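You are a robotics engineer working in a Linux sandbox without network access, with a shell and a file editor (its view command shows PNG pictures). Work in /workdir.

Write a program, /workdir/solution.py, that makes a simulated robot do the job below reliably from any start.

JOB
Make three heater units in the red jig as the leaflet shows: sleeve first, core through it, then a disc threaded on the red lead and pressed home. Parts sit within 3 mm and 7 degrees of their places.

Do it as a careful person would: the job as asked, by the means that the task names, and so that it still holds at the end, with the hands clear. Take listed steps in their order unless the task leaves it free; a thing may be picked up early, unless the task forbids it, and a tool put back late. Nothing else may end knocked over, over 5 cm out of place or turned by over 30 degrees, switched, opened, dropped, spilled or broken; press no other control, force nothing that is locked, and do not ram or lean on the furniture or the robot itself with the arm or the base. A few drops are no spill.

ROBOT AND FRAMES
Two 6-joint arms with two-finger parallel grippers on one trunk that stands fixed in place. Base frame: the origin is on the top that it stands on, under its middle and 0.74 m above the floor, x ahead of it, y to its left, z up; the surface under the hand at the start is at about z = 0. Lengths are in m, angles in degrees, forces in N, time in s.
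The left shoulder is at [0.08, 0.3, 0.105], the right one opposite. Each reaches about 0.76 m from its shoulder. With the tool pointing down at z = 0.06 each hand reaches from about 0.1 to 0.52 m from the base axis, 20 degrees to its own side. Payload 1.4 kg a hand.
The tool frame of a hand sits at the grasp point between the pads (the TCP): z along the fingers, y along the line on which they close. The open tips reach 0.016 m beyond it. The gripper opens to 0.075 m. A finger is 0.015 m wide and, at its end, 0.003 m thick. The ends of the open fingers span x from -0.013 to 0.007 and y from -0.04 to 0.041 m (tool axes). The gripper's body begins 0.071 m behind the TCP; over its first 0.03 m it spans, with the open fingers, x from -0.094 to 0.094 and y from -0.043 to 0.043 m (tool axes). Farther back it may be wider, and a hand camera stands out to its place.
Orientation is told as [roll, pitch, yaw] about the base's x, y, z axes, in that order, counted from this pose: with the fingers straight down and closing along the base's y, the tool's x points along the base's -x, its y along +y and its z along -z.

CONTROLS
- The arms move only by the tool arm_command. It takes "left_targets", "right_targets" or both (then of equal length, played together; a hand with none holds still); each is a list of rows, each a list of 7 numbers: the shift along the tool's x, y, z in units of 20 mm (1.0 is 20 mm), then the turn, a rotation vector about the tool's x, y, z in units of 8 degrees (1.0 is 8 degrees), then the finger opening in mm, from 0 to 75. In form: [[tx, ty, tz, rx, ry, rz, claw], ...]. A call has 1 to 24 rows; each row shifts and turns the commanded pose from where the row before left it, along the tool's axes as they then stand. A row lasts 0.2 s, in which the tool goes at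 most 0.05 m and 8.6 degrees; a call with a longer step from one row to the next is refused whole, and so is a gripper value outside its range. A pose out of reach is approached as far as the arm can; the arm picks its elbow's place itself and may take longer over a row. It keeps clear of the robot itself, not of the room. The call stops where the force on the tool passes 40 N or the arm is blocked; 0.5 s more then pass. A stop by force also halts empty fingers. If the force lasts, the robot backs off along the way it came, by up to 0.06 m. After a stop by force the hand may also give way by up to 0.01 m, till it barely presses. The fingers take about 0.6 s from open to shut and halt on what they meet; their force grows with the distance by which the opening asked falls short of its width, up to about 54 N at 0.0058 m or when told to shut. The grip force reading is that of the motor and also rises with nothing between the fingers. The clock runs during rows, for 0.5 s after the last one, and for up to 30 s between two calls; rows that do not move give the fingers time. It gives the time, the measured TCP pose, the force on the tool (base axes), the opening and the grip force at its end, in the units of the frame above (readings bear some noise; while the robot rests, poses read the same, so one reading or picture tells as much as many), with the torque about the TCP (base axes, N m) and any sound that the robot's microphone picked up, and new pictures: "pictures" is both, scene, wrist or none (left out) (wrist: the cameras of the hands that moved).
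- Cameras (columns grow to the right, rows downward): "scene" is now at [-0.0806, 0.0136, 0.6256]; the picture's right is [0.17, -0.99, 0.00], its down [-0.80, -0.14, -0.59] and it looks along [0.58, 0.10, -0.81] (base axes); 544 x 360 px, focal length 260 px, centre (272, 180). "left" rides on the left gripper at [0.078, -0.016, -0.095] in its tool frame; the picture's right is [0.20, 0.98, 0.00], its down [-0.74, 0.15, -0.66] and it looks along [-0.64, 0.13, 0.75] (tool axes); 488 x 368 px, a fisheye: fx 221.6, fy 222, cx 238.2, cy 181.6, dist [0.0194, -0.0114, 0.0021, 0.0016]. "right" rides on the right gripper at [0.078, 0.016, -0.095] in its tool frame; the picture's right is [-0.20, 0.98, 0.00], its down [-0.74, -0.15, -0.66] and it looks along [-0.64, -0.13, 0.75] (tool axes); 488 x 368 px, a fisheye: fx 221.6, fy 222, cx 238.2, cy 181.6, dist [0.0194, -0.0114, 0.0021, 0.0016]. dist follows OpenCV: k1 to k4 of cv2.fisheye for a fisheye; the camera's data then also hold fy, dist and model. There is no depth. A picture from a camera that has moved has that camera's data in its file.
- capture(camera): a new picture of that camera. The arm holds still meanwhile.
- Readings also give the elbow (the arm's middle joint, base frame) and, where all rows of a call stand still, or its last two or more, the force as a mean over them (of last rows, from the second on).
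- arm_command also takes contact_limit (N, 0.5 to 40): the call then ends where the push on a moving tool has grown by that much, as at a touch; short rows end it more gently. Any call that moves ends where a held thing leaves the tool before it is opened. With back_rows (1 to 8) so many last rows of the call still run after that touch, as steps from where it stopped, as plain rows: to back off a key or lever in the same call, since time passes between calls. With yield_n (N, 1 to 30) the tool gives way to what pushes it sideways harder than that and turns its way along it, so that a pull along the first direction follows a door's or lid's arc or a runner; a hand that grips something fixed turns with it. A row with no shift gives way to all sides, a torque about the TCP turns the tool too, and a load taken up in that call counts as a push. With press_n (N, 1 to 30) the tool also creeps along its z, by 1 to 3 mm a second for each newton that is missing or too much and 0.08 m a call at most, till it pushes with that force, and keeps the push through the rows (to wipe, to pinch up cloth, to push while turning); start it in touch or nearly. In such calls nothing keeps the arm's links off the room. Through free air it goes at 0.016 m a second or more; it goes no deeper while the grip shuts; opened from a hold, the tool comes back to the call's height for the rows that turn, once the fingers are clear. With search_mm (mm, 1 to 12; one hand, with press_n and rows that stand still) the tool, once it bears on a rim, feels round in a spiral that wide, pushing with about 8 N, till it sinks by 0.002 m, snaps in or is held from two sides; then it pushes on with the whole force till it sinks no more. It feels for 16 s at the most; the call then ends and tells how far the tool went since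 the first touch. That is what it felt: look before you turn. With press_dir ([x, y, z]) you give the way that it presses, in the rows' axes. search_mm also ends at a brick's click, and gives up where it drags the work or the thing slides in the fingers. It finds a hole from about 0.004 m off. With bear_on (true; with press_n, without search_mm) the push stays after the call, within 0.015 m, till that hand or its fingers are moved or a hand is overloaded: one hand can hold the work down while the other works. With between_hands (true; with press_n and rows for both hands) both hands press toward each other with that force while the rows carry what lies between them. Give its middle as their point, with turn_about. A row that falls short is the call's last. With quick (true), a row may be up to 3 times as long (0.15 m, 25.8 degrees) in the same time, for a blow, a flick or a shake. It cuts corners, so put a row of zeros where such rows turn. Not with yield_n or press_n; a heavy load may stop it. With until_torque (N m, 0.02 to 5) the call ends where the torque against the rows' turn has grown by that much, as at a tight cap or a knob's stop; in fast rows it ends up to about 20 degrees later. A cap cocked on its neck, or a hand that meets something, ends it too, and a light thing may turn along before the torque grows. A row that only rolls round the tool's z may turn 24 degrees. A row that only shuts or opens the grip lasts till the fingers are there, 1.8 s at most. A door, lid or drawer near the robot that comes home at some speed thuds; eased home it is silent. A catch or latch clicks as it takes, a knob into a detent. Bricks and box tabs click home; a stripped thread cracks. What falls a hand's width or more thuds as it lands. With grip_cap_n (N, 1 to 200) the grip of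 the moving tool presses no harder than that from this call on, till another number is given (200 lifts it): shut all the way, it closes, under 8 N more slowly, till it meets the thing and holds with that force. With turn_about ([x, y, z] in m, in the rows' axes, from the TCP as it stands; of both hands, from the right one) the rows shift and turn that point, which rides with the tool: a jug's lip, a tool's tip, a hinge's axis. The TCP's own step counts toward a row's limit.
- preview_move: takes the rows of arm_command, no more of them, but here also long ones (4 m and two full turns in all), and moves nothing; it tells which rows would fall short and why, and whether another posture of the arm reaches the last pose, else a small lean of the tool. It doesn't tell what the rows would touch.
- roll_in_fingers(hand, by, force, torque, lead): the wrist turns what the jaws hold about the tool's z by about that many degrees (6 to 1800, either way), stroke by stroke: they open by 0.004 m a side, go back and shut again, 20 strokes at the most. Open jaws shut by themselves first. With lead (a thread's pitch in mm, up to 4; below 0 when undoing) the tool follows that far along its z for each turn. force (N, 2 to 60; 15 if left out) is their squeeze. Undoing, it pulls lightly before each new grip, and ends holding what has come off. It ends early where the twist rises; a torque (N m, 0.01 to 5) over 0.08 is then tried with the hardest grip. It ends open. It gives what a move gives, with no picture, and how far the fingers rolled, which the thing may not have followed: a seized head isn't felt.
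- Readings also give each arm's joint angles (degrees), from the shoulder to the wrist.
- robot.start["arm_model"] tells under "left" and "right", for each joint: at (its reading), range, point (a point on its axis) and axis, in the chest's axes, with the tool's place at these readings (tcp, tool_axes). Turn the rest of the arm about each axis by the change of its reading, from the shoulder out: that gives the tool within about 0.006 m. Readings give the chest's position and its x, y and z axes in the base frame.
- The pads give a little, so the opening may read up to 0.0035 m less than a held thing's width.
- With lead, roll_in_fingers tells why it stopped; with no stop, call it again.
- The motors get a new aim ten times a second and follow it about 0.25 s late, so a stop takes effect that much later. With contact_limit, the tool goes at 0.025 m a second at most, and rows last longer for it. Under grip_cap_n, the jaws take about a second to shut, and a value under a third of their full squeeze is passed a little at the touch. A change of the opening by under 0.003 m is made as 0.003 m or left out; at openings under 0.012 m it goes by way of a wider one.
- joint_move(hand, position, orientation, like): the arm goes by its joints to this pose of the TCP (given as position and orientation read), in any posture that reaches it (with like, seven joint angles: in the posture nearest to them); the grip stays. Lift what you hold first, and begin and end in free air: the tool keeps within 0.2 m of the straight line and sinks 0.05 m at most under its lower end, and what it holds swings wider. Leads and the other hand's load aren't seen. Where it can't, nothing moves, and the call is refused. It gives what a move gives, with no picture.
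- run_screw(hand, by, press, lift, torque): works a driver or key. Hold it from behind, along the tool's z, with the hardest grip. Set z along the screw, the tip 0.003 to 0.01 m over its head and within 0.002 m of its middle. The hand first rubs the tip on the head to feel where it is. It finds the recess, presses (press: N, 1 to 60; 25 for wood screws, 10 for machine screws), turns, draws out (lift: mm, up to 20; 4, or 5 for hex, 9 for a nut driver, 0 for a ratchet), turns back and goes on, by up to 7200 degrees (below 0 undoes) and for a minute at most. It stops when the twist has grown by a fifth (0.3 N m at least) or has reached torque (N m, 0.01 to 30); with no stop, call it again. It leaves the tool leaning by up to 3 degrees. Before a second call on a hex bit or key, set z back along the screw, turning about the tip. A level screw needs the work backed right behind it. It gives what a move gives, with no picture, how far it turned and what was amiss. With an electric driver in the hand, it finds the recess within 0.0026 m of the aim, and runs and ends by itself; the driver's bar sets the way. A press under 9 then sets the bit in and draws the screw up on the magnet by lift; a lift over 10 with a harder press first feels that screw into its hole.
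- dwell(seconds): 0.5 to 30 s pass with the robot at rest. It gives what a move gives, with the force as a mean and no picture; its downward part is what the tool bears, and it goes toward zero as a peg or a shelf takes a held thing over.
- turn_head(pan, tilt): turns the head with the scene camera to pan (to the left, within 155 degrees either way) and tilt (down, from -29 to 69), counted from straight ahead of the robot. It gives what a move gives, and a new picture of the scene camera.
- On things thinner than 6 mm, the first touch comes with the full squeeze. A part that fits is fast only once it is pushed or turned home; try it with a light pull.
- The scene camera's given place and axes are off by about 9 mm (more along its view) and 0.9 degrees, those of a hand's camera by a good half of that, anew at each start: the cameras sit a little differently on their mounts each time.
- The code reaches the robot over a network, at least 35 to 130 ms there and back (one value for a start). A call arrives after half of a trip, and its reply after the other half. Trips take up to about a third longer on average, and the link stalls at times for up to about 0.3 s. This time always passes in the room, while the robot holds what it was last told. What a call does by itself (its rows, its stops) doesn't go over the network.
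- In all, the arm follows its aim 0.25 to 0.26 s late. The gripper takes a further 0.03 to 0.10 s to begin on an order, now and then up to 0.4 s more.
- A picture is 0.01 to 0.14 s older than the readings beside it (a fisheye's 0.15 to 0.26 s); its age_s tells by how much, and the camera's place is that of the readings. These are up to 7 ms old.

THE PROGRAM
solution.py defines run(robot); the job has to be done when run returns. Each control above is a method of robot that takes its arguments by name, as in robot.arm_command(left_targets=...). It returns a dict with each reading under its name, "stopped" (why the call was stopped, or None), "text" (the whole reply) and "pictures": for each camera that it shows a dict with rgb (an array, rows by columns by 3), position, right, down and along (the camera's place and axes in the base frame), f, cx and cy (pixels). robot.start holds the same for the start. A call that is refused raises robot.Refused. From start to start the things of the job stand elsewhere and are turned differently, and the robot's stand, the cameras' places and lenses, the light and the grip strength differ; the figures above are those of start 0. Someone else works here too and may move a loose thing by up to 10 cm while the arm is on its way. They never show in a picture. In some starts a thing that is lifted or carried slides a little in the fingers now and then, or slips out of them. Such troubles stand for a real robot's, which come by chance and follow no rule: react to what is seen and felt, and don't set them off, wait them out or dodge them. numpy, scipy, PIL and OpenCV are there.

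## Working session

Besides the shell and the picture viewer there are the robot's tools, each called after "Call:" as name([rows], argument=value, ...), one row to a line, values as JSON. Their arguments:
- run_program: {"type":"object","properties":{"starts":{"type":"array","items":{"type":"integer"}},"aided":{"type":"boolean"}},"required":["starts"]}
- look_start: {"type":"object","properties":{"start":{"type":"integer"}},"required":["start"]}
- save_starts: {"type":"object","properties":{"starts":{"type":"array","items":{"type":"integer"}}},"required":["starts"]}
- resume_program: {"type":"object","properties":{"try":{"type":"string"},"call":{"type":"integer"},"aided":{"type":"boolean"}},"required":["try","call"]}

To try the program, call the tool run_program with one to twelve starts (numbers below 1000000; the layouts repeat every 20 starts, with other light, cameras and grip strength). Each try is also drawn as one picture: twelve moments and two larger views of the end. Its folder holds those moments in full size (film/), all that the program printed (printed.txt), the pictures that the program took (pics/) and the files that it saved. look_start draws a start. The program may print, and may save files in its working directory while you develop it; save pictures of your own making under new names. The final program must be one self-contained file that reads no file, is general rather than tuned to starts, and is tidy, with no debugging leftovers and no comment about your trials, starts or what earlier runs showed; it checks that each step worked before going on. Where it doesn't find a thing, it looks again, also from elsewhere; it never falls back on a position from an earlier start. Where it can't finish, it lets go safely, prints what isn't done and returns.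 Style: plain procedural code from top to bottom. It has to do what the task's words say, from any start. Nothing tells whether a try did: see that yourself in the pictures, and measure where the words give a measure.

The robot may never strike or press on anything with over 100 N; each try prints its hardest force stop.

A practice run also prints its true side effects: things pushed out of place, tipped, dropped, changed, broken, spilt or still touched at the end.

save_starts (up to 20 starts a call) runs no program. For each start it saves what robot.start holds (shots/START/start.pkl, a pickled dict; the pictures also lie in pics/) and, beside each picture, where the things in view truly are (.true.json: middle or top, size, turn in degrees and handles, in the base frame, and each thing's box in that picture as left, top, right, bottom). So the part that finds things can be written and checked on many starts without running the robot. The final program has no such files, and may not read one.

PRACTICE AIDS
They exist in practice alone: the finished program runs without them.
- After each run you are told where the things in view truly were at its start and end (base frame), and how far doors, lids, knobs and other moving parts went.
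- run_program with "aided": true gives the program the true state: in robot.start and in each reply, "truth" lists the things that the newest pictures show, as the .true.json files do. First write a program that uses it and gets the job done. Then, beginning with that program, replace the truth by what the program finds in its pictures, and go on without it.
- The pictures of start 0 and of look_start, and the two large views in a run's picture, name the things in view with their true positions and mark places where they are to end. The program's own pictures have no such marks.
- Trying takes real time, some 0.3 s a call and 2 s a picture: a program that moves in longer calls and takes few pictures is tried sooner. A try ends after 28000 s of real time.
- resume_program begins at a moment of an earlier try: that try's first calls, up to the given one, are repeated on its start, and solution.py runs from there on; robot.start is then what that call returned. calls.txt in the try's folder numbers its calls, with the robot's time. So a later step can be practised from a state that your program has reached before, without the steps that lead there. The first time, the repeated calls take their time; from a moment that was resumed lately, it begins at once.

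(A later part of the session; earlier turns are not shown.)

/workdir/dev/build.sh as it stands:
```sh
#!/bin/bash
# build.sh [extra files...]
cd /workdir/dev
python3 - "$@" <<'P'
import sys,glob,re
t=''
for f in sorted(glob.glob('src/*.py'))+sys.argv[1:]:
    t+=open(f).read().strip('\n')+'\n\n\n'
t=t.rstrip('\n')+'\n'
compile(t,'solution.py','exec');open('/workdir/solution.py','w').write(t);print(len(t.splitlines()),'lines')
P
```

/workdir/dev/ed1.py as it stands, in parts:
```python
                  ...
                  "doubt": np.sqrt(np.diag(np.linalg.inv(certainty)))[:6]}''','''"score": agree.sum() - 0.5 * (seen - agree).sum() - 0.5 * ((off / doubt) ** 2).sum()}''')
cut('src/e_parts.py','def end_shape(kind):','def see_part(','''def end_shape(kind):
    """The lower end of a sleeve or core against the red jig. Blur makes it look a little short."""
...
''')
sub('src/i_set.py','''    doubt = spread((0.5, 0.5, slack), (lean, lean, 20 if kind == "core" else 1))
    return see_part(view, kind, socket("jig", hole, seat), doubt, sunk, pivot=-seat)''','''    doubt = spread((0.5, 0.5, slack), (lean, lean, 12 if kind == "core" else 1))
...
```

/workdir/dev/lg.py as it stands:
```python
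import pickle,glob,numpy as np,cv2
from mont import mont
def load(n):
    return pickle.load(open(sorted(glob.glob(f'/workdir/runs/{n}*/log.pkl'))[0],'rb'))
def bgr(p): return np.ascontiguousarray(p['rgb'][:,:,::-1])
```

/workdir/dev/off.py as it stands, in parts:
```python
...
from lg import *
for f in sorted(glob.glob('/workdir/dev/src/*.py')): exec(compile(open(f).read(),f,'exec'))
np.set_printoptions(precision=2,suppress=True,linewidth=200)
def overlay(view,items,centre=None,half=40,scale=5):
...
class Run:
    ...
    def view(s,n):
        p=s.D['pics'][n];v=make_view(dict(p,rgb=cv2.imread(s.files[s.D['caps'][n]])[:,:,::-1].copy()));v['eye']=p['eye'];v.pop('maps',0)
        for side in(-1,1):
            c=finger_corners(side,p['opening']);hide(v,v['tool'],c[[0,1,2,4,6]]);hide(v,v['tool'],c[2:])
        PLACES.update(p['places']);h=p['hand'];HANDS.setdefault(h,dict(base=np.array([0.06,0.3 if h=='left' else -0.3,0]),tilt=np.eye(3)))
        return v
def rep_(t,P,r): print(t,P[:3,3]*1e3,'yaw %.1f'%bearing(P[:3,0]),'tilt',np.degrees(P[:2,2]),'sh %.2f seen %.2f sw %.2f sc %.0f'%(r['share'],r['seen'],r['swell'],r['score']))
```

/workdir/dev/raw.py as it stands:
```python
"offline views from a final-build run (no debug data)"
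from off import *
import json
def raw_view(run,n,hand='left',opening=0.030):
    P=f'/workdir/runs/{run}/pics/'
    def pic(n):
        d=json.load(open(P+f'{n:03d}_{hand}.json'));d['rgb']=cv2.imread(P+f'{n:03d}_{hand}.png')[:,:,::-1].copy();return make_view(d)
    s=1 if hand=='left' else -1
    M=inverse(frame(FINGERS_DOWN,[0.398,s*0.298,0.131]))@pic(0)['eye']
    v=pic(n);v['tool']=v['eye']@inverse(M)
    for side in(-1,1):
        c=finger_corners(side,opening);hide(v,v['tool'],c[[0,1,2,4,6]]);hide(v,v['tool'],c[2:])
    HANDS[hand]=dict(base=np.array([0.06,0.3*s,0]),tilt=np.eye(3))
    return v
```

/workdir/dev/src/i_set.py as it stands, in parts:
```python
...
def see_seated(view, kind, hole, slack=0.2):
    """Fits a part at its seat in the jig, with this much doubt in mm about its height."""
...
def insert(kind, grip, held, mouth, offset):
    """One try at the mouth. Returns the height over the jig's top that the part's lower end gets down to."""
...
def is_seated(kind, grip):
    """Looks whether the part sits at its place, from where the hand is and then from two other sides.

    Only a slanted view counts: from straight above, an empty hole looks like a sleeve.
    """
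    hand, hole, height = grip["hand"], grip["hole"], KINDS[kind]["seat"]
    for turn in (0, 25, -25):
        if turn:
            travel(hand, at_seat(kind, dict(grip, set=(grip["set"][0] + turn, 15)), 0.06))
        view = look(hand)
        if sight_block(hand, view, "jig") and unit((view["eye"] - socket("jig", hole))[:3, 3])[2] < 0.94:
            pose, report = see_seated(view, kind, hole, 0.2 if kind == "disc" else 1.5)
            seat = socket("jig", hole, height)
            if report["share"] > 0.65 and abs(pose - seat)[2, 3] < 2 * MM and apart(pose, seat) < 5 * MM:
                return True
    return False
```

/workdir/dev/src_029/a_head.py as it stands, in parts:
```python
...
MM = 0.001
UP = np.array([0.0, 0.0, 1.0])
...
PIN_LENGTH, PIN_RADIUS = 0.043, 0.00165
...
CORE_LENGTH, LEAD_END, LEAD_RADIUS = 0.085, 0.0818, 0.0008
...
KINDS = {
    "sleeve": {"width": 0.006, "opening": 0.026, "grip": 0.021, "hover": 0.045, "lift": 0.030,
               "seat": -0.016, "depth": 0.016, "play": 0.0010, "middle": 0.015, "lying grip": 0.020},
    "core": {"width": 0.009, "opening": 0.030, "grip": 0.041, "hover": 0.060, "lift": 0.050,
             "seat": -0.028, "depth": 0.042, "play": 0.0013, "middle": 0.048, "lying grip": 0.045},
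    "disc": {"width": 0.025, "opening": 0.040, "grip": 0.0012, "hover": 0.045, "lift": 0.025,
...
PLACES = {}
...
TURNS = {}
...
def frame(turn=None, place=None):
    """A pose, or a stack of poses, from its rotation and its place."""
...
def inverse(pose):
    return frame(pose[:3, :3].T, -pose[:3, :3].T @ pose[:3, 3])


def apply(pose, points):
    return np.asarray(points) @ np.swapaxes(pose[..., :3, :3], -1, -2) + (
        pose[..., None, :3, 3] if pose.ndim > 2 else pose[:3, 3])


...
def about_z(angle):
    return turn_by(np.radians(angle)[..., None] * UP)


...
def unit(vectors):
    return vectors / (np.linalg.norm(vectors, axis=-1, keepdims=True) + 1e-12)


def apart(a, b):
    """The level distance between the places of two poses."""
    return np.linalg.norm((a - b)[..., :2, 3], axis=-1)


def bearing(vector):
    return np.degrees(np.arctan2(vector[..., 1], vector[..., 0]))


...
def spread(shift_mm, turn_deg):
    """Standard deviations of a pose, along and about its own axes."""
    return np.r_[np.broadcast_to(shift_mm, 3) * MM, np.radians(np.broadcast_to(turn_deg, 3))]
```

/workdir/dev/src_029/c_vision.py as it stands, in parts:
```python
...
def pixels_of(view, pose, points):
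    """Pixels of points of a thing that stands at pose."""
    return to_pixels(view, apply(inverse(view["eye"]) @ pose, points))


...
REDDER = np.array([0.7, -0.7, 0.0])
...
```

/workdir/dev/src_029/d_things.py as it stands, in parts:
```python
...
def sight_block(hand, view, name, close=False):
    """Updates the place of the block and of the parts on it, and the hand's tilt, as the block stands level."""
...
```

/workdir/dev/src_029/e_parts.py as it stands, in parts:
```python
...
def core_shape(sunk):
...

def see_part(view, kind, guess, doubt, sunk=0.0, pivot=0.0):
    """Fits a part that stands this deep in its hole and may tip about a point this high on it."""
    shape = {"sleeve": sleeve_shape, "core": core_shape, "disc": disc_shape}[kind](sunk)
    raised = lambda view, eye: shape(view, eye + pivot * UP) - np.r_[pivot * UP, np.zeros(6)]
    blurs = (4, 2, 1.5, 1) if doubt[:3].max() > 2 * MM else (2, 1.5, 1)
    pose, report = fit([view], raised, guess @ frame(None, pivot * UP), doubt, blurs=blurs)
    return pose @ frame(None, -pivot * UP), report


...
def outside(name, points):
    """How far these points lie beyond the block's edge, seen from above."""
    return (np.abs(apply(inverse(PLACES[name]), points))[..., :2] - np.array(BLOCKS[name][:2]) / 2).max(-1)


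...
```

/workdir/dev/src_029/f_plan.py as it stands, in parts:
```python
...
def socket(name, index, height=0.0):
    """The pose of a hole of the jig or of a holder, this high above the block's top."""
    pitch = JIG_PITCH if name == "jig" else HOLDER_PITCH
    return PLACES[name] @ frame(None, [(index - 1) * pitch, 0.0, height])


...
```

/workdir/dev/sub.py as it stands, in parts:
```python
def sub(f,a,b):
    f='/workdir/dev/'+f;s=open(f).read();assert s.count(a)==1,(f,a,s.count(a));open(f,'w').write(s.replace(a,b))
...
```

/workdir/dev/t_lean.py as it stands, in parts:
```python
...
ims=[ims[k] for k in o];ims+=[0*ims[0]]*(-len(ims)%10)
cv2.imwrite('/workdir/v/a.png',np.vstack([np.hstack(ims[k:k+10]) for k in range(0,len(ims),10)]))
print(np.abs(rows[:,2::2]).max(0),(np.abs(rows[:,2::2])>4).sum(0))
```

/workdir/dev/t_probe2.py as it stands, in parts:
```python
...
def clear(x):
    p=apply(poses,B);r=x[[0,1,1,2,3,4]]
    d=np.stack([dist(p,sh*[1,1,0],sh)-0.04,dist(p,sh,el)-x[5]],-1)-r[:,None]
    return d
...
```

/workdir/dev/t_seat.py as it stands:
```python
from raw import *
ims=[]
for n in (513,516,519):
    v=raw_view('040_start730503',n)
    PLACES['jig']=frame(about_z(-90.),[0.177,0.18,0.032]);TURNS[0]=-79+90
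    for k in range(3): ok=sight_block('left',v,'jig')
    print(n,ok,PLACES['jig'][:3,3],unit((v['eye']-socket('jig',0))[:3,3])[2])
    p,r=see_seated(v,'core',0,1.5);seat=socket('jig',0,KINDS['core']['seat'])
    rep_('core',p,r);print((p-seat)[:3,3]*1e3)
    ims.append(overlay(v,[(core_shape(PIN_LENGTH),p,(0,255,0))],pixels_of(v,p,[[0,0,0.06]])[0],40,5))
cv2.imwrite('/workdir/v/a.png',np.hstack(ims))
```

```bash
cd /workdir/dev; cat > /tmp/e.py <<'EOF'
import sys; sys.path.insert(0,'/workdir/dev')
from sub import sub
sub('src/e_parts.py','''def see_part(view, kind, guess, doubt, sunk=0.0, pivot=0.0):
    """Fits a part that stands this deep in its hole and may tip about a point this high on it."""
    shape = {"sleeve": sleeve_shape, "core": core_shape, "disc": disc_shape}[kind](sunk)
    raised = lambda view, eye: shape(view, eye + pivot * UP) - np.r_[pivot * UP, np.zeros(6)]
    blurs''','''def against_jig(view, pose, outline):
    """The outline of a part at pose, for what lies behind it: a lead is redder than all else but the jig."""
    eye = view["eye"][:3, 3]
    rays = apply(pose, outline[:, :3]) - eye
    behind = eye + rays * (PLACES["jig"][2, 3] - eye[2]) / rays[:, 2:]
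    flipped = (outline[:, 6:] == REDDER).all(axis=1) & (outside("jig", behind) < 0)
    return np.c_[outline[:, :6], np.where(flipped[:, None], -REDDER, outline[:, 6:])]


def see_part(view, kind, guess, doubt, sunk=0.0, pivot=0.0):
    """Fits a part that stands this deep in its hole and may tip about a point this high on it."""
    shape = {"sleeve": sleeve_shape, "core": core_shape, "disc": disc_shape}[kind](sunk)

    def raised(view, eye):
        return against_jig(view, guess, shape(view, eye + pivot * UP)) - np.r_[pivot * UP, np.zeros(6)]

    blurs''')
EOF
python /tmp/e.py; python t_seat.py
cat > t_seats.py <<'EOF'
"is_seated margins over all debug runs: each check view, each hole, labelled by the truth"
from off import *
import re,os,sys
new=against_jig;old=lambda v,p,o:o
rows=[]
for r in sorted(d for d in os.listdir('/workdir/runs') if d[:3] in sys.argv[1].split(',')):
    try: R=Run(r);L=open(R.d+'/log.txt').read()
    except Exception: continue
    for m in re.finditer(r'> is_seated (\w+) \{.*hole:(\d) set:\[(\S+) .*\n((?:.*\n)*?).*< is_seated (\w+)',L):
        kind,hole,yaw=m.group(1),int(m.group(2)),float(m.group(3))
        for n in sorted(set(map(int,re.findall(r'fit pic(\d+) '+kind,m.group(4))))):
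            v=R.view(n);T=R.D['truth'][n]
            if not any('holder' in t['name'] or True for t in T): continue
            J=sorted(np.round(t['centre'][1],3) for t in T if t['name'].endswith('sleeve') and abs(t['centre'][2]-0.031)<0.002)
            for h in range(3):
                s=socket('jig',h)[:3,3]
                if unit(v['eye'][:3,3]-s)[2]>0.94: continue
                has={k:any(t['name'].endswith(k) and np.linalg.norm(np.array(t['centre'][:2])-s[:2])<0.02 and abs(t['centre'][2]-z)<0.002 for t in T) for k,z in(('sleeve',.031),('core',.0465),('disc',.061))}
                if h!=hole and has[kind]: continue
                TURNS.clear()
                if kind=='core': TURNS[h]=yaw-bearing(PLACES['jig'][:3,0])
                out=[]
                for f in ((old,new) if kind=='core' else (new,)):
                    against_jig=f
                    p,rep=see_seated(v,kind,h,0.2 if kind=='disc' else 1.5);seat=socket('jig',h,KINDS[kind]['seat'])
                    out.append((rep['share'],(p-seat)[2,3]*1e3,apart(p,seat)*1e3,rep['seen']))
                o=core_shape(PIN_LENGTH)(v,apply(inverse(seat),v['eye'][:3,3]))
                rows.append(dict(run=r,n=n,kind=kind,h=h,target=h==hole,has=has[kind],out=out,flip=int((new(v,seat,o)!=o).any(1).sum())))
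pickle.dump(rows,open(sys.argv[2],'wb'))
EOF
(python t_seats.py 018,021,022,025,039 /tmp/s1.pkl & python t_seats.py 023,028,031,033 /tmp/s2.pkl; wait) 2>&1 | tail -5
cat > t_seats2.py <<'EOF'
import pickle,numpy as np
np.set_printoptions(precision=2,suppress=True,linewidth=200)
R=pickle.load(open('/tmp/s1.pkl','rb'))+pickle.load(open('/tmp/s2.pkl','rb'))
for kind in('sleeve','core','disc'):
    for lab,f in(('pos',lambda r:r['target'] and r['has']),('neg target',lambda r:r['target'] and not r['has']),('neg other',lambda r:not r['target'])):
        S=[r for r in R if r['kind']==kind and f(r)]
        if not S: continue
        for k in range(len(S[0]['out'])):
            a=np.array([r['out'][k] for r in S])
            if lab!='pos': a=a[a[:,3]>0.6]
            ok=(a[:,0]>.65)&(abs(a[:,1])<2)&(a[:,2]<5)
            print(kind,lab,k,len(a),'pass',ok.sum(),'share',np.percentile(a[:,0],[0,1,5,50,95,99,100]),'dz',np.percentile(a[:,1],[0,2,50,98,100]))
print([(r['run'],r['n'],r['flip'],round(r['out'][0][0],2),round(r['out'][1][0],2)) for r in R if r['kind']=='core' and r['target'] and r['has'] and r['flip']>8])
EOF
python t_seats2.py
```

```text
513 True [0.17 0.18 0.04] 0.811278881178531
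core [172.67 239.57   9.69] yaw -78.8 tilt [ 0.2  -1.38] sh 0.83 seen 1.00 sw 0.45 sc 47
[-0.29  1.29 -2.7 ]
516 True [0.17 0.18 0.04] 0.8333593218928536
core [173.45 236.33  10.54] yaw -76.6 tilt [-0.66  2.29] sh 0.71 seen 1.00 sw 0.27 sc 39
[ 0.58 -0.8  -1.73]
519 True [0.17 0.19 0.04] 0.837596049329056
core [174.82 241.46   9.46] yaw -83.9 tilt [-1.87 -1.47] sh 0.88 seen 1.00 sw 0.43 sc 51
[ 0.69  1.33 -2.62]
sleeve pos 0 81 pass 81 share [0.81 0.83 0.86 0.92 0.95 0.98 0.99] dz [-0.21 -0.14  0.2   1.09  1.59]
sleeve neg target 0 3 pass 3 share [0.9  0.9  0.9  0.93 0.94 0.94 0.94] dz [-0.24 -0.23 -0.07  0.59  0.62]
sleeve neg other 0 85 pass 6 share [0.   0.   0.01 0.11 0.93 0.97 0.98] dz [-7.75 -7.27 -0.    0.01  0.12]
core pos 0 81 pass 79 share [0.44 0.51 0.69 0.89 0.94 0.95 0.95] dz [-1.27 -1.13  0.07  1.36  1.93]
core pos 1 81 pass 79 share [0.44 0.51 0.69 0.89 0.94 0.95 0.95] dz [-1.27 -1.13  0.07  1.36  1.93]
core neg target 0 4 pass 4 share [0.87 0.87 0.87 0.89 0.91 0.92 0.92] dz [-0.36 -0.35  0.12  0.41  0.42]
core neg target 1 4 pass 4 share [0.87 0.87 0.87 0.89 0.91 0.92 0.92] dz [-0.36 -0.35  0.12  0.41  0.42]
core neg other 0 90 pass 7 share [0.08 0.09 0.11 0.16 0.84 0.88 0.89] dz [-7.53 -5.86  0.9   3.73  3.82]
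core neg other 1 90 pass 7 share [0.08 0.09 0.11 0.16 0.84 0.88 0.89] dz [-7.53 -5.86  0.9   3.73  3.82]
disc pos 0 83 pass 83 share [0.76 0.76 0.78 0.87 0.91 0.93 0.94] dz [-0.04 -0.04  0.03  0.1   0.11]
disc neg target 0 1 pass 1 share [0.85 0.85 0.85 0.85 0.85 0.85 0.85] dz [0.04 0.04 0.04 0.04 0.04]
disc neg other 0 79 pass 0 share [0.13 0.13 0.14 0.19 0.3  0.34 0.36] dz [-0.59 -0.48 -0.06  0.03  0.09]
[('039_start15', 271, 13, np.float64(0.68), np.float64(0.68)), ('039_start620105', 266, 28, np.float64(0.44), np.float64(0.44)), ('039_start620105', 268, 9, np.float64(0.8), np.float64(0.8)), ('028_start2015', 247, 15, np.float64(0.69), np.float64(0.69)), ('028_start2025', 269, 13, np.float64(0.76), np.float64(0.76)), ('028_start2238', 331, 28, np.float64(0.53), np.float64(0.53)), ('031_start6615', 262, 16, np.float64(0.68), np.float64(0.68))]
```

```bash
cd /workdir/dev; sed -i 's/^from off import \*/from off import *\nimport off/; s/against_jig=f/off.against_jig=f/' t_seats.py; python - <<'EOF'
import pickle,collections
R=pickle.load(open('/tmp/s1.pkl','rb'))+pickle.load(open('/tmp/s2.pkl','rb'))
print(collections.Counter(r['run'][:3] for r in R))
print([(r['run'],r['n'],r['kind'],r['h']) for r in R if not r['has'] and r['out'][-1][0]>.65 and r['out'][-1][3]>.6])
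EOF
grep -c "> is_seated" ../runs/0{18,23}*/log.txt | head -5; grep -m2 "seated" ../runs/023*/log.txt | head -3 | cut -c1-250
cat > t_seat.py <<'EOF'
from off import *
ims=[]
for r,n,h in (('039_start620105',266,0),('028_start2238',331,None),('039_start15',271,0),('028_start2015',247,0),('031_start6615',262,0),('028_start2025',269,0)):
    R=Run(r);v=R.view(n);g,p0=[x for x in R.D['poses'] if x[0]==n][-1][2:4]
    p,rep=see_part(v,'core',g,spread((0.5,0.5,1.5),(1.2,1.2,12)),PIN_LENGTH,0.028);rep_(r,p,rep)
    ims.append(overlay(v,[(core_shape(PIN_LENGTH),p,(0,255,0))],pixels_of(v,p,[[0,0,0.06]])[0],40,5))
cv2.imwrite('/workdir/v/a.png',np.vstack([np.hstack(ims[:3]),np.hstack(ims[3:])]))
EOF
python t_seat.py
```

```text
Counter({'031': 218, '028': 217, '039': 57, '033': 18})
[('039_start15', 88, 'sleeve', 2), ('039_start15', 148, 'sleeve', 2), ('039_start620105', 142, 'sleeve', 2), ('039_start620105', 202, 'sleeve', 0), ('039_start620105', 202, 'sleeve', 1), ('039_start620105', 202, 'sleeve', 2), ('039_start620105', 331, 'core', 0), ('039_start620105', 331, 'core', 1), ('039_start620105', 434, 'core', 0), ('039_start620105', 434, 'core', 1), ('039_start620105', 434, 'core', 2), ('039_start620105', 565, 'disc', 2), ('028_start2015', 79, 'sleeve', 2), ('028_start2025', 83, 'sleeve', 2), ('028_start2025', 197, 'sleeve', 0), ('028_start2025', 197, 'sleeve', 1), ('028_start2025', 197, 'sleeve', 2), ('028_start2025', 403, 'core', 0), ('028_start2025', 403, 'core', 1), ('028_start2025', 403, 'core', 2), ('031_start6505', 82, 'sleeve', 2), ('031_start6505', 203, 'sleeve', 0), ('031_start6505', 203, 'sleeve', 1), ('031_start6505', 203, 'sleeve', 2), ('031_start6505', 441, 'core', 0), ('031_start6505', 441, 'core', 1), ('031_start6505', 441, 'core', 2), ('031_start6615', 135, 'sleeve',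 2)]
../runs/018_start20/log.txt:9
../runs/018_start21/log.txt:9
../runs/018_start22/log.txt:9
../runs/018_start23/log.txt:9
../runs/018_start24/log.txt:9
../runs/023_start1014/log.txt: 92 125.1 > is_seated left sleeve 2
../runs/023_start1014/log.txt: 93 125.1 < is_seated True
../runs/023_start1136/log.txt: 92 127.5 > is_seated left sleeve 0
039_start620105 [175.56 290.02  25.8 ] yaw 42.6 tilt [-2.6   1.49] sh 0.20 seen 1.00 sw 0.01 sc -24
028_start2238 [328.17 113.61  31.34] yaw 103.9 tilt [0.17 0.28] sh 0.08 seen 1.00 sw 0.31 sc -31
039_start15 [177.67 287.23  26.5 ] yaw 41.5 tilt [-1.85  0.22] sh 0.23 seen 1.00 sw 0.23 sc -19
028_start2015 [175.68 285.18  28.48] yaw 28.7 tilt [ 0.76 -0.8 ] sh 0.18 seen 1.00 sw 0.52 sc -17
031_start6615 [176.67 284.88  27.7 ] yaw 34.0 tilt [ 0.99 -3.22] sh 0.22 seen 1.00 sw 0.17 sc -24
028_start2025 [175.98 291.36  24.  ] yaw 32.0 tilt [-1.57 -0.27] sh 0.14 seen 1.00 sw 0.41 sc -24
```

View /workdir/v/a.png

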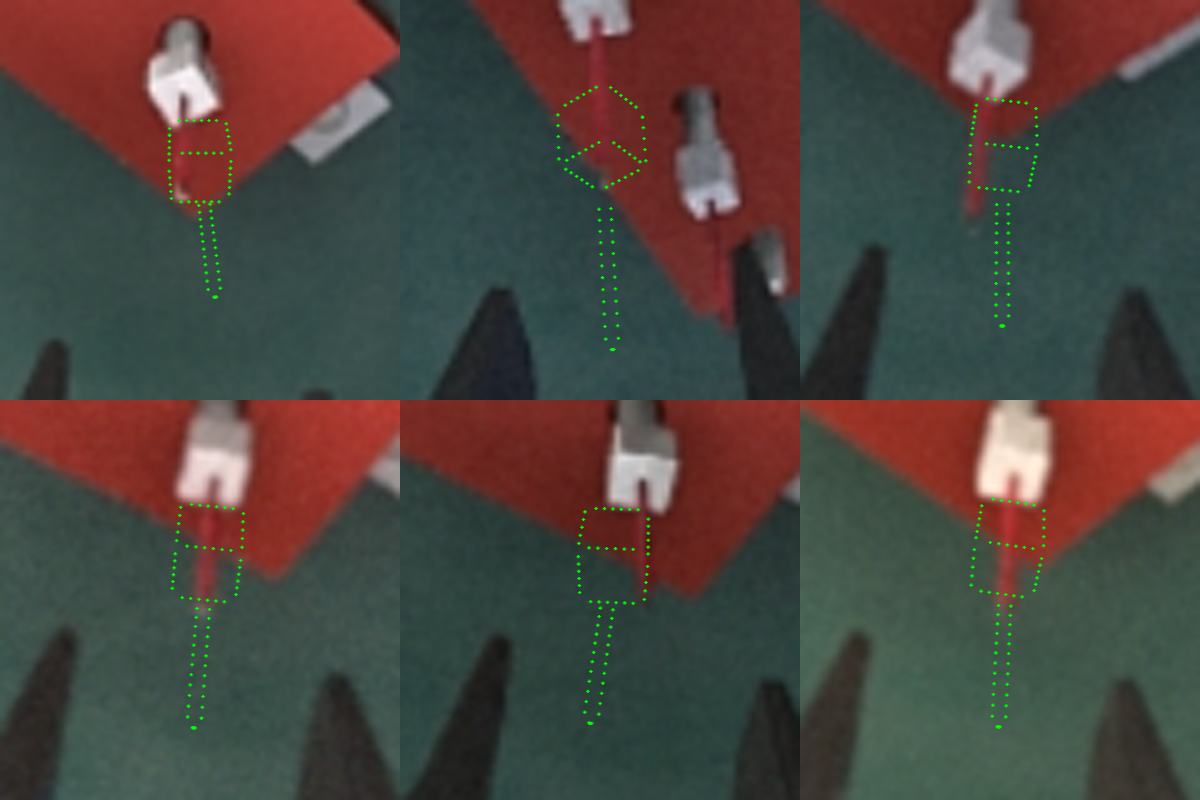

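```bash
cd /workdir/dev; cat > t_lead.py <<'EOF'
"core fits at the jig where the jig is behind the lead: treatments compared"
from raw import *
import off,os,sys
def behind(view,pose,o):
    eye=view['eye'][:3,3];rays=apply(pose,o[:,:3])-eye
    return (o[:,6:]==REDDER).all(1)&(outside('jig',eye+rays*(PLACES['jig'][2,3]-eye[2])/rays[:,2:])<0)
def mix(m): return lambda v,p,o:np.c_[o[:,:6],np.where(behind(v,p,o)[:,None],np.array(m,float),o[:,6:])]
WAYS=dict(old=lambda v,p,o:o,drop=lambda v,p,o:o[~behind(v,p,o)],flip=mix(-REDDER),crimson=mix([0,-1,1]),lessgreen=mix([0,-1.5,0.7]),crim2=mix([0,-2,2]))
def cases():
    for n in(513,516,519):
        v=raw_view('040_start730503',n);PLACES['jig']=frame(about_z(-90.),[0.177,0.18,0.032])
        for k in range(3): sight_block('left',v,'jig')
        yield '730503',n,v,socket('jig',0,-0.028)@frame(about_z(11.)),None
    for r in sorted(d for d in os.listdir('/workdir/runs') if d[:3] in('018','021','022','023','025','028','031','033','039')):
        try: R=Run(r);R.D['poses'][0]
        except Exception: continue
        for n,kind,g,p,sh in R.D['poses']:
            if kind!='core' or n not in R.D['pics'] or R.D['pics'][n].get('over')!='jig': continue
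            pic=R.D['pics'][n];PLACES.update(pic['places']);g=g@frame(None,[0,0,-0.028])
            if abs(g[2,3]-PLACES['jig'][2,3]+0.028)>0.001: continue
            o=core_shape(PIN_LENGTH)(pic,apply(inverse(g),pic['eye'][:3,3]))
            if behind(pic,g,o).sum()>=10:
                ts=[t for t in R.D['truth'][n] if t['name'].endswith('core') and abs(t['centre'][2]-.0465)<.002 and np.linalg.norm(t['centre'][:2]-g[:2,3])<.02]
                if ts: yield r,n,R.view(n),g,ts[0]
ims=[];res={k:[] for k in WAYS}
for r,n,v,g,t in cases():
    o=core_shape(PIN_LENGTH)(v,apply(inverse(g),v['eye'][:3,3]));s='%s %d flip %d'%(r,n,behind(v,g,o).sum());row=[]
    for k,f in WAYS.items():
        off.against_jig=f;p,rep=see_part(v,'core',g,spread((0.5,0.5,1.5),(1.2,1.2,12)),PIN_LENGTH,0.028)
        tip=(apply(p,CORE_LENGTH*UP)-g[:3,3])[:2]*1e3;s+=' | %s %.2f (%.1f %.1f)'%(k,rep['share'],*tip);res[k].append((rep['share'],*tip,(p-g)[2,3]*1e3))
        if k in('old','drop','lessgreen'): row.append(overlay(v,[(core_shape(PIN_LENGTH),p,(0,255,0))],pixels_of(v,g,[[0,0,0.066]])[0],30,3))
    ims.append(np.vstack(row))
    if len(ims)<16: print(s)
for k,a in res.items():
    a=np.array(a);print(k,len(a),'share',np.percentile(a[:,0],[0,5,25,50]),'dz',np.percentile(a[:,3],[0,5,50,95,100]))
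ims=ims[:3]+ims[3::max(1,len(ims)//13)][:13];ims+=[0*ims[0]]*(16-len(ims))
cv2.imwrite('/workdir/v/a.png',np.vstack([np.hstack(ims[:8]),np.hstack(ims[8:])]))
EOF
python t_lead.py
```

```text
730503 513 flip 28 | old 0.57 (1.8 1.6) | drop 0.89 (-0.1 0.7) | flip 0.83 (0.0 -0.8) | crimson 0.76 (0.1 -0.3) | lessgreen 0.85 (0.0 -0.6) | crim2 0.91 (0.1 -0.4)
730503 516 flip 13 | old 0.63 (-0.5 2.5) | drop 0.77 (-0.5 2.5) | flip 0.71 (-0.4 2.6) | crimson 0.66 (-0.5 2.5) | lessgreen 0.76 (-0.4 2.7) | crim2 0.75 (-0.4 2.5)
730503 519 flip 28 | old 0.55 (0.7 0.4) | drop 0.90 (-1.8 1.1) | flip 0.88 (-2.1 -0.9) | crimson 0.75 (-1.8 -0.0) | lessgreen 0.90 (-1.9 0.9) | crim2 0.90 (-1.8 -0.1)Traceback (most recent call last):
  File "/workdir/dev/t_lead.py", line 26, in <module>
    for r,n,v,g,t in cases():
                     ~~~~~^^
  File "/workdir/dev/t_lead.py", line 24, in cases
    if ts: yield r,n,R.view(n),g,ts[0]
                     ~~~~~~^^^
  File "/workdir/dev/off.py", line 27, in view
    p=s.D['pics'][n];v=make_view(dict(p,rgb=cv2.imread(s.files[s.D['caps'][n]])[:,:,::-1].copy()));v['eye']=p['eye'];v.pop('maps',0)
                                                       ~~~~~~~^^^^^^^^^^^^^^^^
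IndexError: list index out of range
```

```bash
cd /workdir/dev; sed -i "s/if ts: yield r,n,R.view(n),g,ts\[0\]/if ts and R.D['caps'][n]<len(R.files): yield r,n,R.view(n),g,ts[0]/" t_lead.py; python t_lead.py | tail -20
```

```text
730503 516 flip 13 | old 0.63 (-0.5 2.5) | drop 0.77 (-0.5 2.5) | flip 0.71 (-0.4 2.6) | crimson 0.66 (-0.5 2.5) | lessgreen 0.76 (-0.4 2.7) | crim2 0.75 (-0.4 2.5)
730503 519 flip 28 | old 0.55 (0.7 0.4) | drop 0.90 (-1.8 1.1) | flip 0.88 (-2.1 -0.9) | crimson 0.75 (-1.8 -0.0) | lessgreen 0.90 (-1.9 0.9) | crim2 0.90 (-1.8 -0.1)
023_start143 517 flip 10 | old 0.82 (0.0 -0.2) | drop 0.91 (-0.0 -0.1) | flip 0.78 (0.0 -0.1) | crimson 0.79 (-0.0 -0.1) | lessgreen 0.89 (-0.0 -0.1) | crim2 0.85 (0.0 -0.1)
023_start265 297 flip 11 | old 0.81 (-0.0 0.1) | drop 0.91 (-0.0 0.1) | flip 0.76 (-0.0 0.1) | crimson 0.79 (-0.0 0.1) | lessgreen 0.80 (-0.1 0.2) | crim2 0.89 (-0.0 0.2)
023_start265 466 flip 21 | old 0.79 (0.1 -0.1) | drop 0.92 (0.1 -0.0) | flip 0.63 (0.1 -0.0) | crimson 0.68 (0.2 -0.1) | lessgreen 0.74 (-0.2 0.3) | crim2 0.85 (0.2 -0.2)
023_start415 710 flip 28 | old 0.59 (1.5 -2.2) | drop 0.85 (1.3 -1.6) | flip 0.51 (1.2 -1.4) | crimson 0.53 (1.3 -1.7) | lessgreen 0.72 (2.3 -1.1) | crim2 0.66 (1.4 -1.8)
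023_start640 429 flip 11 | old 0.68 (0.7 -0.7) | drop 0.78 (0.7 -0.7) | flip 0.67 (0.7 -0.7) | crimson 0.67 (0.7 -0.7) | lessgreen 0.76 (0.8 -0.6) | crim2 0.72 (0.7 -0.7)
025_start1305 362 flip 11 | old 0.90 (1.3 0.2) | drop 0.93 (1.2 0.2) | flip 0.80 (1.2 0.2) | crimson 0.83 (1.2 0.2) | lessgreen 0.85 (1.2 0.2) | crim2 0.91 (1.2 0.2)
025_start1305 683 flip 28 | old 0.89 (0.9 0.7) | drop 0.93 (0.4 0.9) | flip 0.59 (-1.1 2.6) | crimson 0.60 (0.6 0.8) | lessgreen 0.74 (-0.8 1.2) | crim2 0.78 (0.8 1.0)
025_start1305 718 flip 28 | old 0.83 (0.8 -0.6) | drop 0.96 (0.8 0.3) | flip 0.57 (-0.3 1.6) | crimson 0.63 (1.0 0.0) | lessgreen 0.76 (1.5 1.3) | crim2 0.81 (1.2 0.1)
025_start1315 487 flip 13 | old 0.80 (-0.3 0.6) | drop 0.93 (-0.4 0.7) | flip 0.75 (-0.4 0.7) | crimson 0.78 (-0.4 0.6) | lessgreen 0.80 (-0.4 0.7) | crim2 0.85 (-0.3 0.6)
025_start1315 642 flip 16 | old 0.71 (-0.3 0.6) | drop 0.89 (-0.3 0.6) | flip 0.68 (-0.3 0.6) | crimson 0.71 (-0.3 0.6) | lessgreen 0.81 (-0.6 0.7) | crim2 0.80 (-0.3 0.6)
025_start25 529 flip 23 | old 0.71 (1.0 -0.7) | drop 0.93 (0.8 -0.4) | flip 0.62 (0.5 -0.2) | crimson 0.68 (0.8 -0.5) | lessgreen 0.71 (0.6 -0.2) | crim2 0.89 (0.9 -0.6)
025_start265 449 flip 28 | old 0.87 (1.4 -0.0) | drop 0.95 (1.1 0.2) | flip 0.58 (-0.6 2.0) | crimson 0.60 (1.2 0.1) | lessgreen 0.66 (0.4 0.4) | crim2 0.81 (1.0 -0.2)
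old 40 share [0.51 0.57 0.7  0.78] dz [-2.23 -1.77  0.25  1.9   2.49]
drop 40 share [0.71 0.78 0.87 0.9 ] dz [-2.34 -1.76  0.28  1.94  2.53]
flip 40 share [0.44 0.51 0.6  0.68] dz [-2.7  -1.9   0.21  1.79  2.06]
crimson 40 share [0.47 0.6  0.65 0.69] dz [-2.59 -1.79  0.23  1.93  2.51]
lessgreen 40 share [0.59 0.63 0.74 0.79] dz [-2.44 -1.67  0.17  1.95  2.55]
crim2 40 share [0.66 0.71 0.78 0.81] dz [-2.64 -1.84  0.17  1.92  2.47]
```

```bash
cd /workdir/dev; cat > /tmp/e.py <<'EOF'
import sys; sys.path.insert(0,'/workdir/dev')
from sub import sub
sub('src/e_parts.py','''def against_jig(view, pose, outline):
    """The outline of a part at pose, for what lies behind it: a lead is redder than all else but the jig."""
    eye = view["eye"][:3, 3]
    rays = apply(pose, outline[:, :3]) - eye
    behind = eye + rays * (PLACES["jig"][2, 3] - eye[2]) / rays[:, 2:]
    flipped = (outline[:, 6:] == REDDER).all(axis=1) & (outside("jig", behind) < 0)
    return np.c_[outline[:, :6], np.where(flipped[:, None], -REDDER, outline[:, 6:])]
''','''def without_red_on_red(view, pose, outline):
    """The outline of a part at pose, less the stretch of a red lead that has the red jig behind it."""
    eye = view["eye"][:3, 3]
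    rays = apply(pose, outline[:, :3]) - eye
    behind = eye + rays * (PLACES["jig"][2, 3] - eye[2]) / rays[:, 2:]
    return outline[(outline[:, 6:] != REDDER).any(axis=1) | (outside("jig", behind) > 0)]
''')
sub('src/e_parts.py','return against_jig(view, guess,','return without_red_on_red(view, guess,')
EOF
python /tmp/e.py
cat > t_seats.py <<'EOF'
"is_seated margins over all debug runs: each check view, each hole, labelled by what had been fitted"
from off import *
import re,os,sys
rows=[]
for r in sorted(d for d in os.listdir('/workdir/runs') if d[:3] in sys.argv[1].split(',')):
    try: R=Run(r);L=open(R.d+'/log.txt').read();R.D['poses'][0]
    except Exception: continue
    done=set()
    for m in re.finditer(r'> is_seated (?:\w+ )?(sleeve|core|disc) (?:\{.*hole:)?(\d).*\n((?:.*\n)*?).*< is_seated (\w+)',L):
        kind,hole=m.group(1),int(m.group(2))
        for n in sorted(set(map(int,re.findall(r'fit pic(\d+) '+kind,m.group(3))))):
            if R.D['caps'][n]>=len(R.files): continue
            v=R.view(n);g=[x for x in R.D['poses'] if x[0]==n and x[1]==kind][-1][2]
            for h in range(3):
                if unit((v['eye']-socket('jig',h))[:3,3])[2]>0.94 or (kind,h) in done: continue
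                TURNS.clear()
                if kind=='core': TURNS[h]=bearing(g[:3,0])-bearing(PLACES['jig'][:3,0])
                p,rep=see_seated(v,kind,h,0.2 if kind=='disc' else 1.5);seat=socket('jig',h,KINDS[kind]['seat'])
                rows.append(dict(run=r,n=n,kind=kind,h=h,target=h==hole,has=h==hole and m.group(4)=='True',out=(rep['share'],(p-seat)[2,3]*1e3,apart(p,seat)*1e3,rep['seen'])))
        if m.group(4)=='True': done.add((kind,hole))
pickle.dump(rows,open(sys.argv[2],'wb'))
EOF
cat > t_seats2.py <<'EOF'
import pickle,numpy as np
np.set_printoptions(precision=2,suppress=True,linewidth=200)
R=pickle.load(open('/tmp/s1.pkl','rb'))+pickle.load(open('/tmp/s2.pkl','rb'))
for kind in('sleeve','core','disc'):
    for lab,f in(('pos',lambda r:r['has']),('neg target',lambda r:r['target'] and not r['has']),('neg other',lambda r:not r['target'] and r['out'][3]>.6)):
        S=[r for r in R if r['kind']==kind and f(r)]
        if not S: continue
        a=np.array([r['out'] for r in S])
        print(kind,lab,len(a),'share',np.percentile(a[:,0],[0,1,5,50,95,99,100]),'dz',np.percentile(a[:,1],[0,2,50,98,100]),'apart',np.percentile(a[:,2],[50,100]))
        print('    ',[(r['run'],r['n'],r['h'],np.round(r['out'][:2],2).tolist()) for r in S if (r['out'][0]<.65 or abs(r['out'][1])>2 if lab=='pos' else r['out'][0]>.5)][:8])
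EOF
(python t_seats.py 018,021,022,025,039 /tmp/s1.pkl & python t_seats.py 023,028,031,033 /tmp/s2.pkl; wait) 2>&1 | tail -5; python t_seats2.py
```

```text
sleeve pos 143 share [0.39 0.74 0.86 0.92 0.96 0.98 0.99] dz [-0.26 -0.22  0.21  1.09  1.59] apart [0.19 0.79]
     [('025_start1315', 311, 0, [0.39, -0.0])]
sleeve neg other 135 share [0.   0.   0.   0.1  0.75 0.84 0.85] dz [-7.75 -7.18 -0.    0.    0.01] apart [0.59 1.25]
     [('025_start1305', 79, 2, [0.6, -6.4]), ('025_start1305', 188, 2, [0.74, -5.83]), ('025_start1315', 311, 2, [0.84, -5.65]), ('025_start1315', 316, 1, [0.85, -4.85]), ('025_start143', 85, 1, [0.67, -6.53]), ('025_start25', 85, 2, [0.73, -5.81]), ('025_start265', 92, 2, [0.66, -5.57]), ('025_start35', 86, 2, [0.74, -7.31])]
core pos 145 share [0.71 0.83 0.86 0.9  0.95 0.96 0.97] dz [-1.4  -1.14  0.07  1.33  1.93] apart [0.6  1.39]
     []
core neg other 142 share [0.08 0.09 0.1  0.16 0.35 0.42 0.46] dz [-7.35 -6.32  1.    3.4   4.27] apart [0.25 1.17]
     []
disc pos 143 share [0.76 0.77 0.82 0.87 0.91 0.92 0.94] dz [-0.05 -0.04  0.03  0.11  0.12] apart [2.37 3.69]
     []
disc neg other 135 share [0.11 0.12 0.13 0.19 0.3  0.36 0.39] dz [-0.59 -0.46 -0.05  0.04  0.1 ] apart [1.81 6.07]
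     []
```

```bash
cd /workdir/dev; cat > /tmp/e.py <<'EOF'
import sys; sys.path.insert(0,'/workdir/dev')
from sub import sub
sub('src/i_set.py','from where the hand is and then from two other sides.','from where the hand is and then from other sides.')
sub('src/i_set.py','for turn in (0, 25, -25):','for turn in (0, 25, -25, 55, -55):')
sub('src/i_set.py','report["share"] > 0.65 and abs(pose - seat)[2, 3] < 2 * MM','report["share"] > 0.6 and abs(pose - seat)[2, 3] < 3 * MM')
EOF
python /tmp/e.py; cat > x_views.py <<'EOF'


# harness: the first four views of every seat check show nothing, so that all sides are visited
_real_seated, _real_see = is_seated, see_seated
def is_seated(kind, grip):
    global see_seated
    left = [4]
    def blind(view, kind, hole, slack=0.2):
        pose, report = _real_see(view, kind, hole, slack)
        left[0] -= 1
        return pose, dict(report, share=0.0) if left[0] >= 0 else report
    see_seated = blind
    try:
        seen = _real_seated(kind, grip)
    finally:
        see_seated = _real_see
    return seen or _real_seated(kind, grip)
EOF
./build.sh x_views.py debug.py
```

```text
1780 lines
```

Call:
run_program(starts=[730503,15,5,18], aided=true)

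```text
start 730503: the program ran to its end; ended at 875 s after 791 calls; force stops 0; side effects: none; picture: runs/041_start730503/film.png
truly, at the start (base frame, m): large core middle [0.375, 0.111, 0.047], turned -122.0 degrees; large core middle [0.351, 0.065, 0.047], turned -113.0 degrees; large disc middle [0.236, 0.41, 0.008], turned -117.0 degrees; large disc middle [0.244, 0.34, 0.008], turned -117.0 degrees; large disc middle [0.314, 0.359, 0.008], turned -117.0 degrees; leaflet middle [0.531, 0.153, 0.133], turned -89.0 degrees; shallow disc tray middle [0.263, 0.365, 0.008], turned -115.0 degrees; small carton middle [0.557, -0.22, 0.04], turned -93.0 degrees; core holder middle [0.352, 0.064, 0.013], turned -115.0 degrees; small carton middle [0.547, 0.6, 0.05], turned -86.0 degrees; sleeve holder middle [0.098, -0.108, 0.008], turned -86.0 degrees
truly, at the end (base frame, m): large sleeve middle [0.177, 0.235, 0.031], turned 0.0 degrees; large core middle [0.178, 0.124, 0.047], turned -90.0 degrees; large sleeve middle [0.177, 0.18, 0.031], turned 45.0 degrees; large core middle [0.176, 0.181, 0.046], turned -90.0 degrees; large sleeve middle [0.177, 0.125, 0.031], turned -90.0 degrees; large core middle [0.176, 0.236, 0.047], turned -90.0 degrees; large disc middle [0.175, 0.236, 0.061], turned -157.0 degrees; large disc middle [0.178, 0.124, 0.061], turned -97.0 degrees; large disc middle [0.175, 0.182, 0.061], turned -18.0 degrees; shallow disc tray middle [0.263, 0.364, 0.008], turned -115.0 degrees; small carton middle [0.557, -0.22, 0.04], turned -93.0 degrees; yellow tray middle [0.127, -0.735, 0.013], turned -90.0 degrees; small carton middle [0.547, 0.6, 0.05], turned -86.0 degrees; sleeve holder middle [0.098, -0.107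, 0.008], turned -86.0 degrees
Unit 1 is done.
Unit 2 is done.
Unit 3 is done.
calls 705 time 875.4 cpu 58

start 15: the program ran to its end; ended at 886 s after 756 calls; force stops 0; side effects: none; picture: runs/041_start15/film.png
truly, at the start (base frame, m): large core middle [0.255, 0.12, 0.047], turned -101.0 degrees; large core middle [0.247, 0.017, 0.047], turned -83.0 degrees; leaflet middle [0.482, 0.179, 0.133], turned -99.0 degrees; small carton middle [0.557, -0.17, 0.04], turned -93.0 degrees; core holder middle [0.25, 0.068, 0.013], turned -94.0 degrees; shallow disc tray middle [0.171, 0.529, 0.008], turned -64.0 degrees; small carton middle [0.547, 0.65, 0.05], turned -86.0 degrees; sleeve holder middle [0.107, -0.012, 0.008], turned -104.0 degrees
truly, at the end (base frame, m): large sleeve middle [0.177, 0.175, 0.031], turned -90.0 degrees; large core middle [0.178, 0.176, 0.047], turned -91.0 degrees; large sleeve middle [0.177, 0.23, 0.031], turned -35.0 degrees; large core middle [0.176, 0.231, 0.046], turned -81.0 degrees; large sleeve middle [0.177, 0.285, 0.031], turned 14.0 degrees; large core middle [0.176, 0.284, 0.047], turned 10.0 degrees; large disc middle [0.176, 0.284, 0.061], turned -123.0 degrees; large disc middle [0.176, 0.232, 0.061], turned -124.0 degrees; large disc middle [0.178, 0.177, 0.061], turned -124.0 degrees; shallow disc tray middle [0.171, 0.529, 0.008], turned -64.0 degrees; yellow tray middle [0.127, -0.685, 0.013], turned -90.0 degrees; small carton middle [0.557, -0.17, 0.04], turned -93.0 degrees; small carton middle [0.547, 0.65, 0.05], turned -86.0 degrees; packet middle [0.177, -0.835, 0.015], turned -76.0 degrees
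Unit 1 is done.
Unit 2 is done.
Unit 3 is done.
calls 674 time 886.0 cpu 56

start 5: the program ran to its end; ended at 911 s after 787 calls; force stops 0; side effects: none; picture: runs/041_start5/film.png
truly, at the start (base frame, m): large core middle [0.365, 0.132, 0.047], turned -107.0 degrees; large core middle [0.354, 0.081, 0.047], turned -98.0 degrees; large core middle [0.347, 0.029, 0.047], turned -89.0 degrees; leaflet middle [0.52, 0.219, 0.133], turned -89.0 degrees; small carton middle [0.557, -0.17, 0.04], turned -93.0 degrees; core holder middle [0.355, 0.08, 0.013], turned -100.0 degrees; shallow disc tray middle [0.102, 0.504, 0.008], turned -91.0 degrees; small carton middle [0.547, 0.65, 0.05], turned -86.0 degrees; sleeve holder middle [0.103, 0.012, 0.008], turned -102.0 degrees
truly, at the end (base frame, m): large sleeve middle [0.177, 0.175, 0.031], turned -90.0 degrees; large core middle [0.177, 0.286, 0.046], turned -60.0 degrees; large sleeve middle [0.177, 0.285, 0.031], turned -23.0 degrees; large core middle [0.176, 0.231, 0.047], turned -80.0 degrees; large sleeve middle [0.177, 0.23, 0.031], turned -23.0 degrees; large core middle [0.176, 0.176, 0.046], turned -90.0 degrees; large disc middle [0.175, 0.177, 0.061], turned 167.0 degrees; large disc middle [0.177, 0.287, 0.061], turned -153.0 degrees; large disc middle [0.175, 0.231, 0.061], turned -153.0 degrees; shallow disc tray middle [0.102, 0.504, 0.008], turned -91.0 degrees; yellow tray middle [0.127, -0.685, 0.013], turned -90.0 degrees; small carton middle [0.557, -0.17, 0.04], turned -93.0 degrees; small carton middle [0.547, 0.65, 0.05], turned -86.0 degrees; packet middle [0.177, -0.835, 0.015], turned -76.0 degrees
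Unit 1 is done.
Unit 2 is done.
Unit 3 is done.
calls 705 time 910.9 cpu 63

start 18: the program ran to its end; ended at 836 s after 777 calls; force stops 0; side effects: none; picture: runs/041_start18/film.png
truly, at the start (base frame, m): large core middle [0.52, -0.024, 0.047], turned -123.0 degrees; large core middle [0.496, -0.069, 0.047], turned -114.0 degrees; large core middle [0.475, -0.117, 0.047], turned -105.0 degrees; large disc middle [0.209, 0.463, 0.008], turned -75.0 degrees; large disc middle [0.263, 0.417, 0.008], turned -75.0 degrees; large disc middle [0.301, 0.477, 0.008], turned -75.0 degrees; shallow disc tray middle [0.26, 0.448, 0.008], turned -73.0 degrees; core holder middle [0.496, -0.07, 0.013], turned -116.0 degrees; small carton middle [0.707, -0.22, 0.04], turned -93.0 degrees; sleeve holder middle [0.213, -0.01, 0.008], turned -118.0 degrees
truly, at the end (base frame, m): large sleeve middle [0.327, 0.18, 0.031], turned -91.0 degrees; large core middle [0.326, 0.179, 0.046], turned -92.0 degrees; large sleeve middle [0.327, 0.125, 0.031], turned -99.0 degrees; large core middle [0.328, 0.235, 0.047], turned -91.0 degrees; large sleeve middle [0.327, 0.235, 0.031], turned -61.0 degrees; large core middle [0.326, 0.126, 0.047], turned -9.0 degrees; large disc middle [0.325, 0.179, 0.061], turned -97.0 degrees; large disc middle [0.329, 0.235, 0.061], turned -117.0 degrees; large disc middle [0.325, 0.126, 0.061], turned -117.0 degrees; shallow disc tray middle [0.26, 0.448, 0.008], turned -73.0 degrees; yellow tray middle [0.277, -0.735, 0.013], turned -90.0 degrees; leaflet middle [0.635, 0.268, 0.133], turned -81.0 degrees
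Unit 1 is done.
Unit 2 is done.
Unit 3 is done.
calls 693 time 836.0 cpu 59
```

```bash
cd /workdir; python - <<'EOF'
import re,glob,numpy as np
for f in sorted(glob.glob('runs/041_*/log.txt')):
    L=open(f).read();F=[];out=[]
    for m in re.finditer(r'> is_seated (\w+) .*\n((?:.*\n)*?).*< is_seated (\w+)',L):
        sh=re.findall(r'fit pic\d+ '+m.group(1)+r' .* sh (\S+)',m.group(2));out.append(m.group(1)[0]+':'+','.join(s[1:] for s in sh))
        F+=[np.linalg.norm(np.array(x.split(),float)) for x in re.findall(r'lag \[.*?\] \[(.*?)\]',m.group(2))]
    print(f[5:-8],' '.join(out),'maxF %.1f'%max(F),'previews refused',L.count('PREVIEW'))
EOF
cd dev; ./build.sh; cp ../solution.py final_042.py; md5sum ../solution.py; awk 'length>120' ../solution.py | wc -l; python -m py_compile ../solution.py
```

```text
041_start15 s:.91,.96,.92,.93,.95 s:.93,.93,.97,.93,.96 s:.91,.93,.95,.95,.92 c:.90,.81,.87,.90,.77 c:.91,.83,.80,.89,.80 c:.90,.86,.85,.86,.70 d:.81,.91,.89,.89,.91 d:.85,.89,.89,.86,.89 d:.92,.89,.91,.90,.91 maxF 2.1 previews refused 0
041_start18 s:.95,.92,.95,.93,.94 s:.90,.86,.95,.94,.94 s:.93,.92,.93,.94,.93 c:.93,.79,.83,.88,.80 c:.90,.91,.79,.79,.86 c:.92,.78,.84,.91,.73 d:.88,.82,.85,.82,.88 d:.85,.81,.84,.83,.90 d:.81,.83,.87,.84,.87 maxF 2.7 previews refused 0
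041_start5 s:.92,.91,.92,.91,.94 s:.90,.94,.96,.94,.92 s:.96,.95,.95,.92,.96 c:.91,.82,.88,.83,.85 c:.88,.85,.83,.86,.85 c:.91,.82,.83,.89,.83 d:.85,.89,.90,.87,.90 d:.88,.90,.90,.90,.88 d:.88,.92,.92,.91,.91 maxF 2.1 previews refused 0
041_start730503 s:.94,.90,.95,.96,.91 s:.92,.97,.89,.95,.92 s:.95,.94,.94,.96,.91 c:.98,.86,.89,.87,.80 c:.94,.88,.89,.88,.81 c:.93,.92,.89,.93,.86 d:.85,.86,.86,.86,.88 d:.90,.87,.91,.86,.91 d:.88,.87,.91,.21,.94 maxF 1.7 previews refused 0
1645 lines
56aa68bb21623feabae8e944a1c0a47f  ../solution.py
0
```

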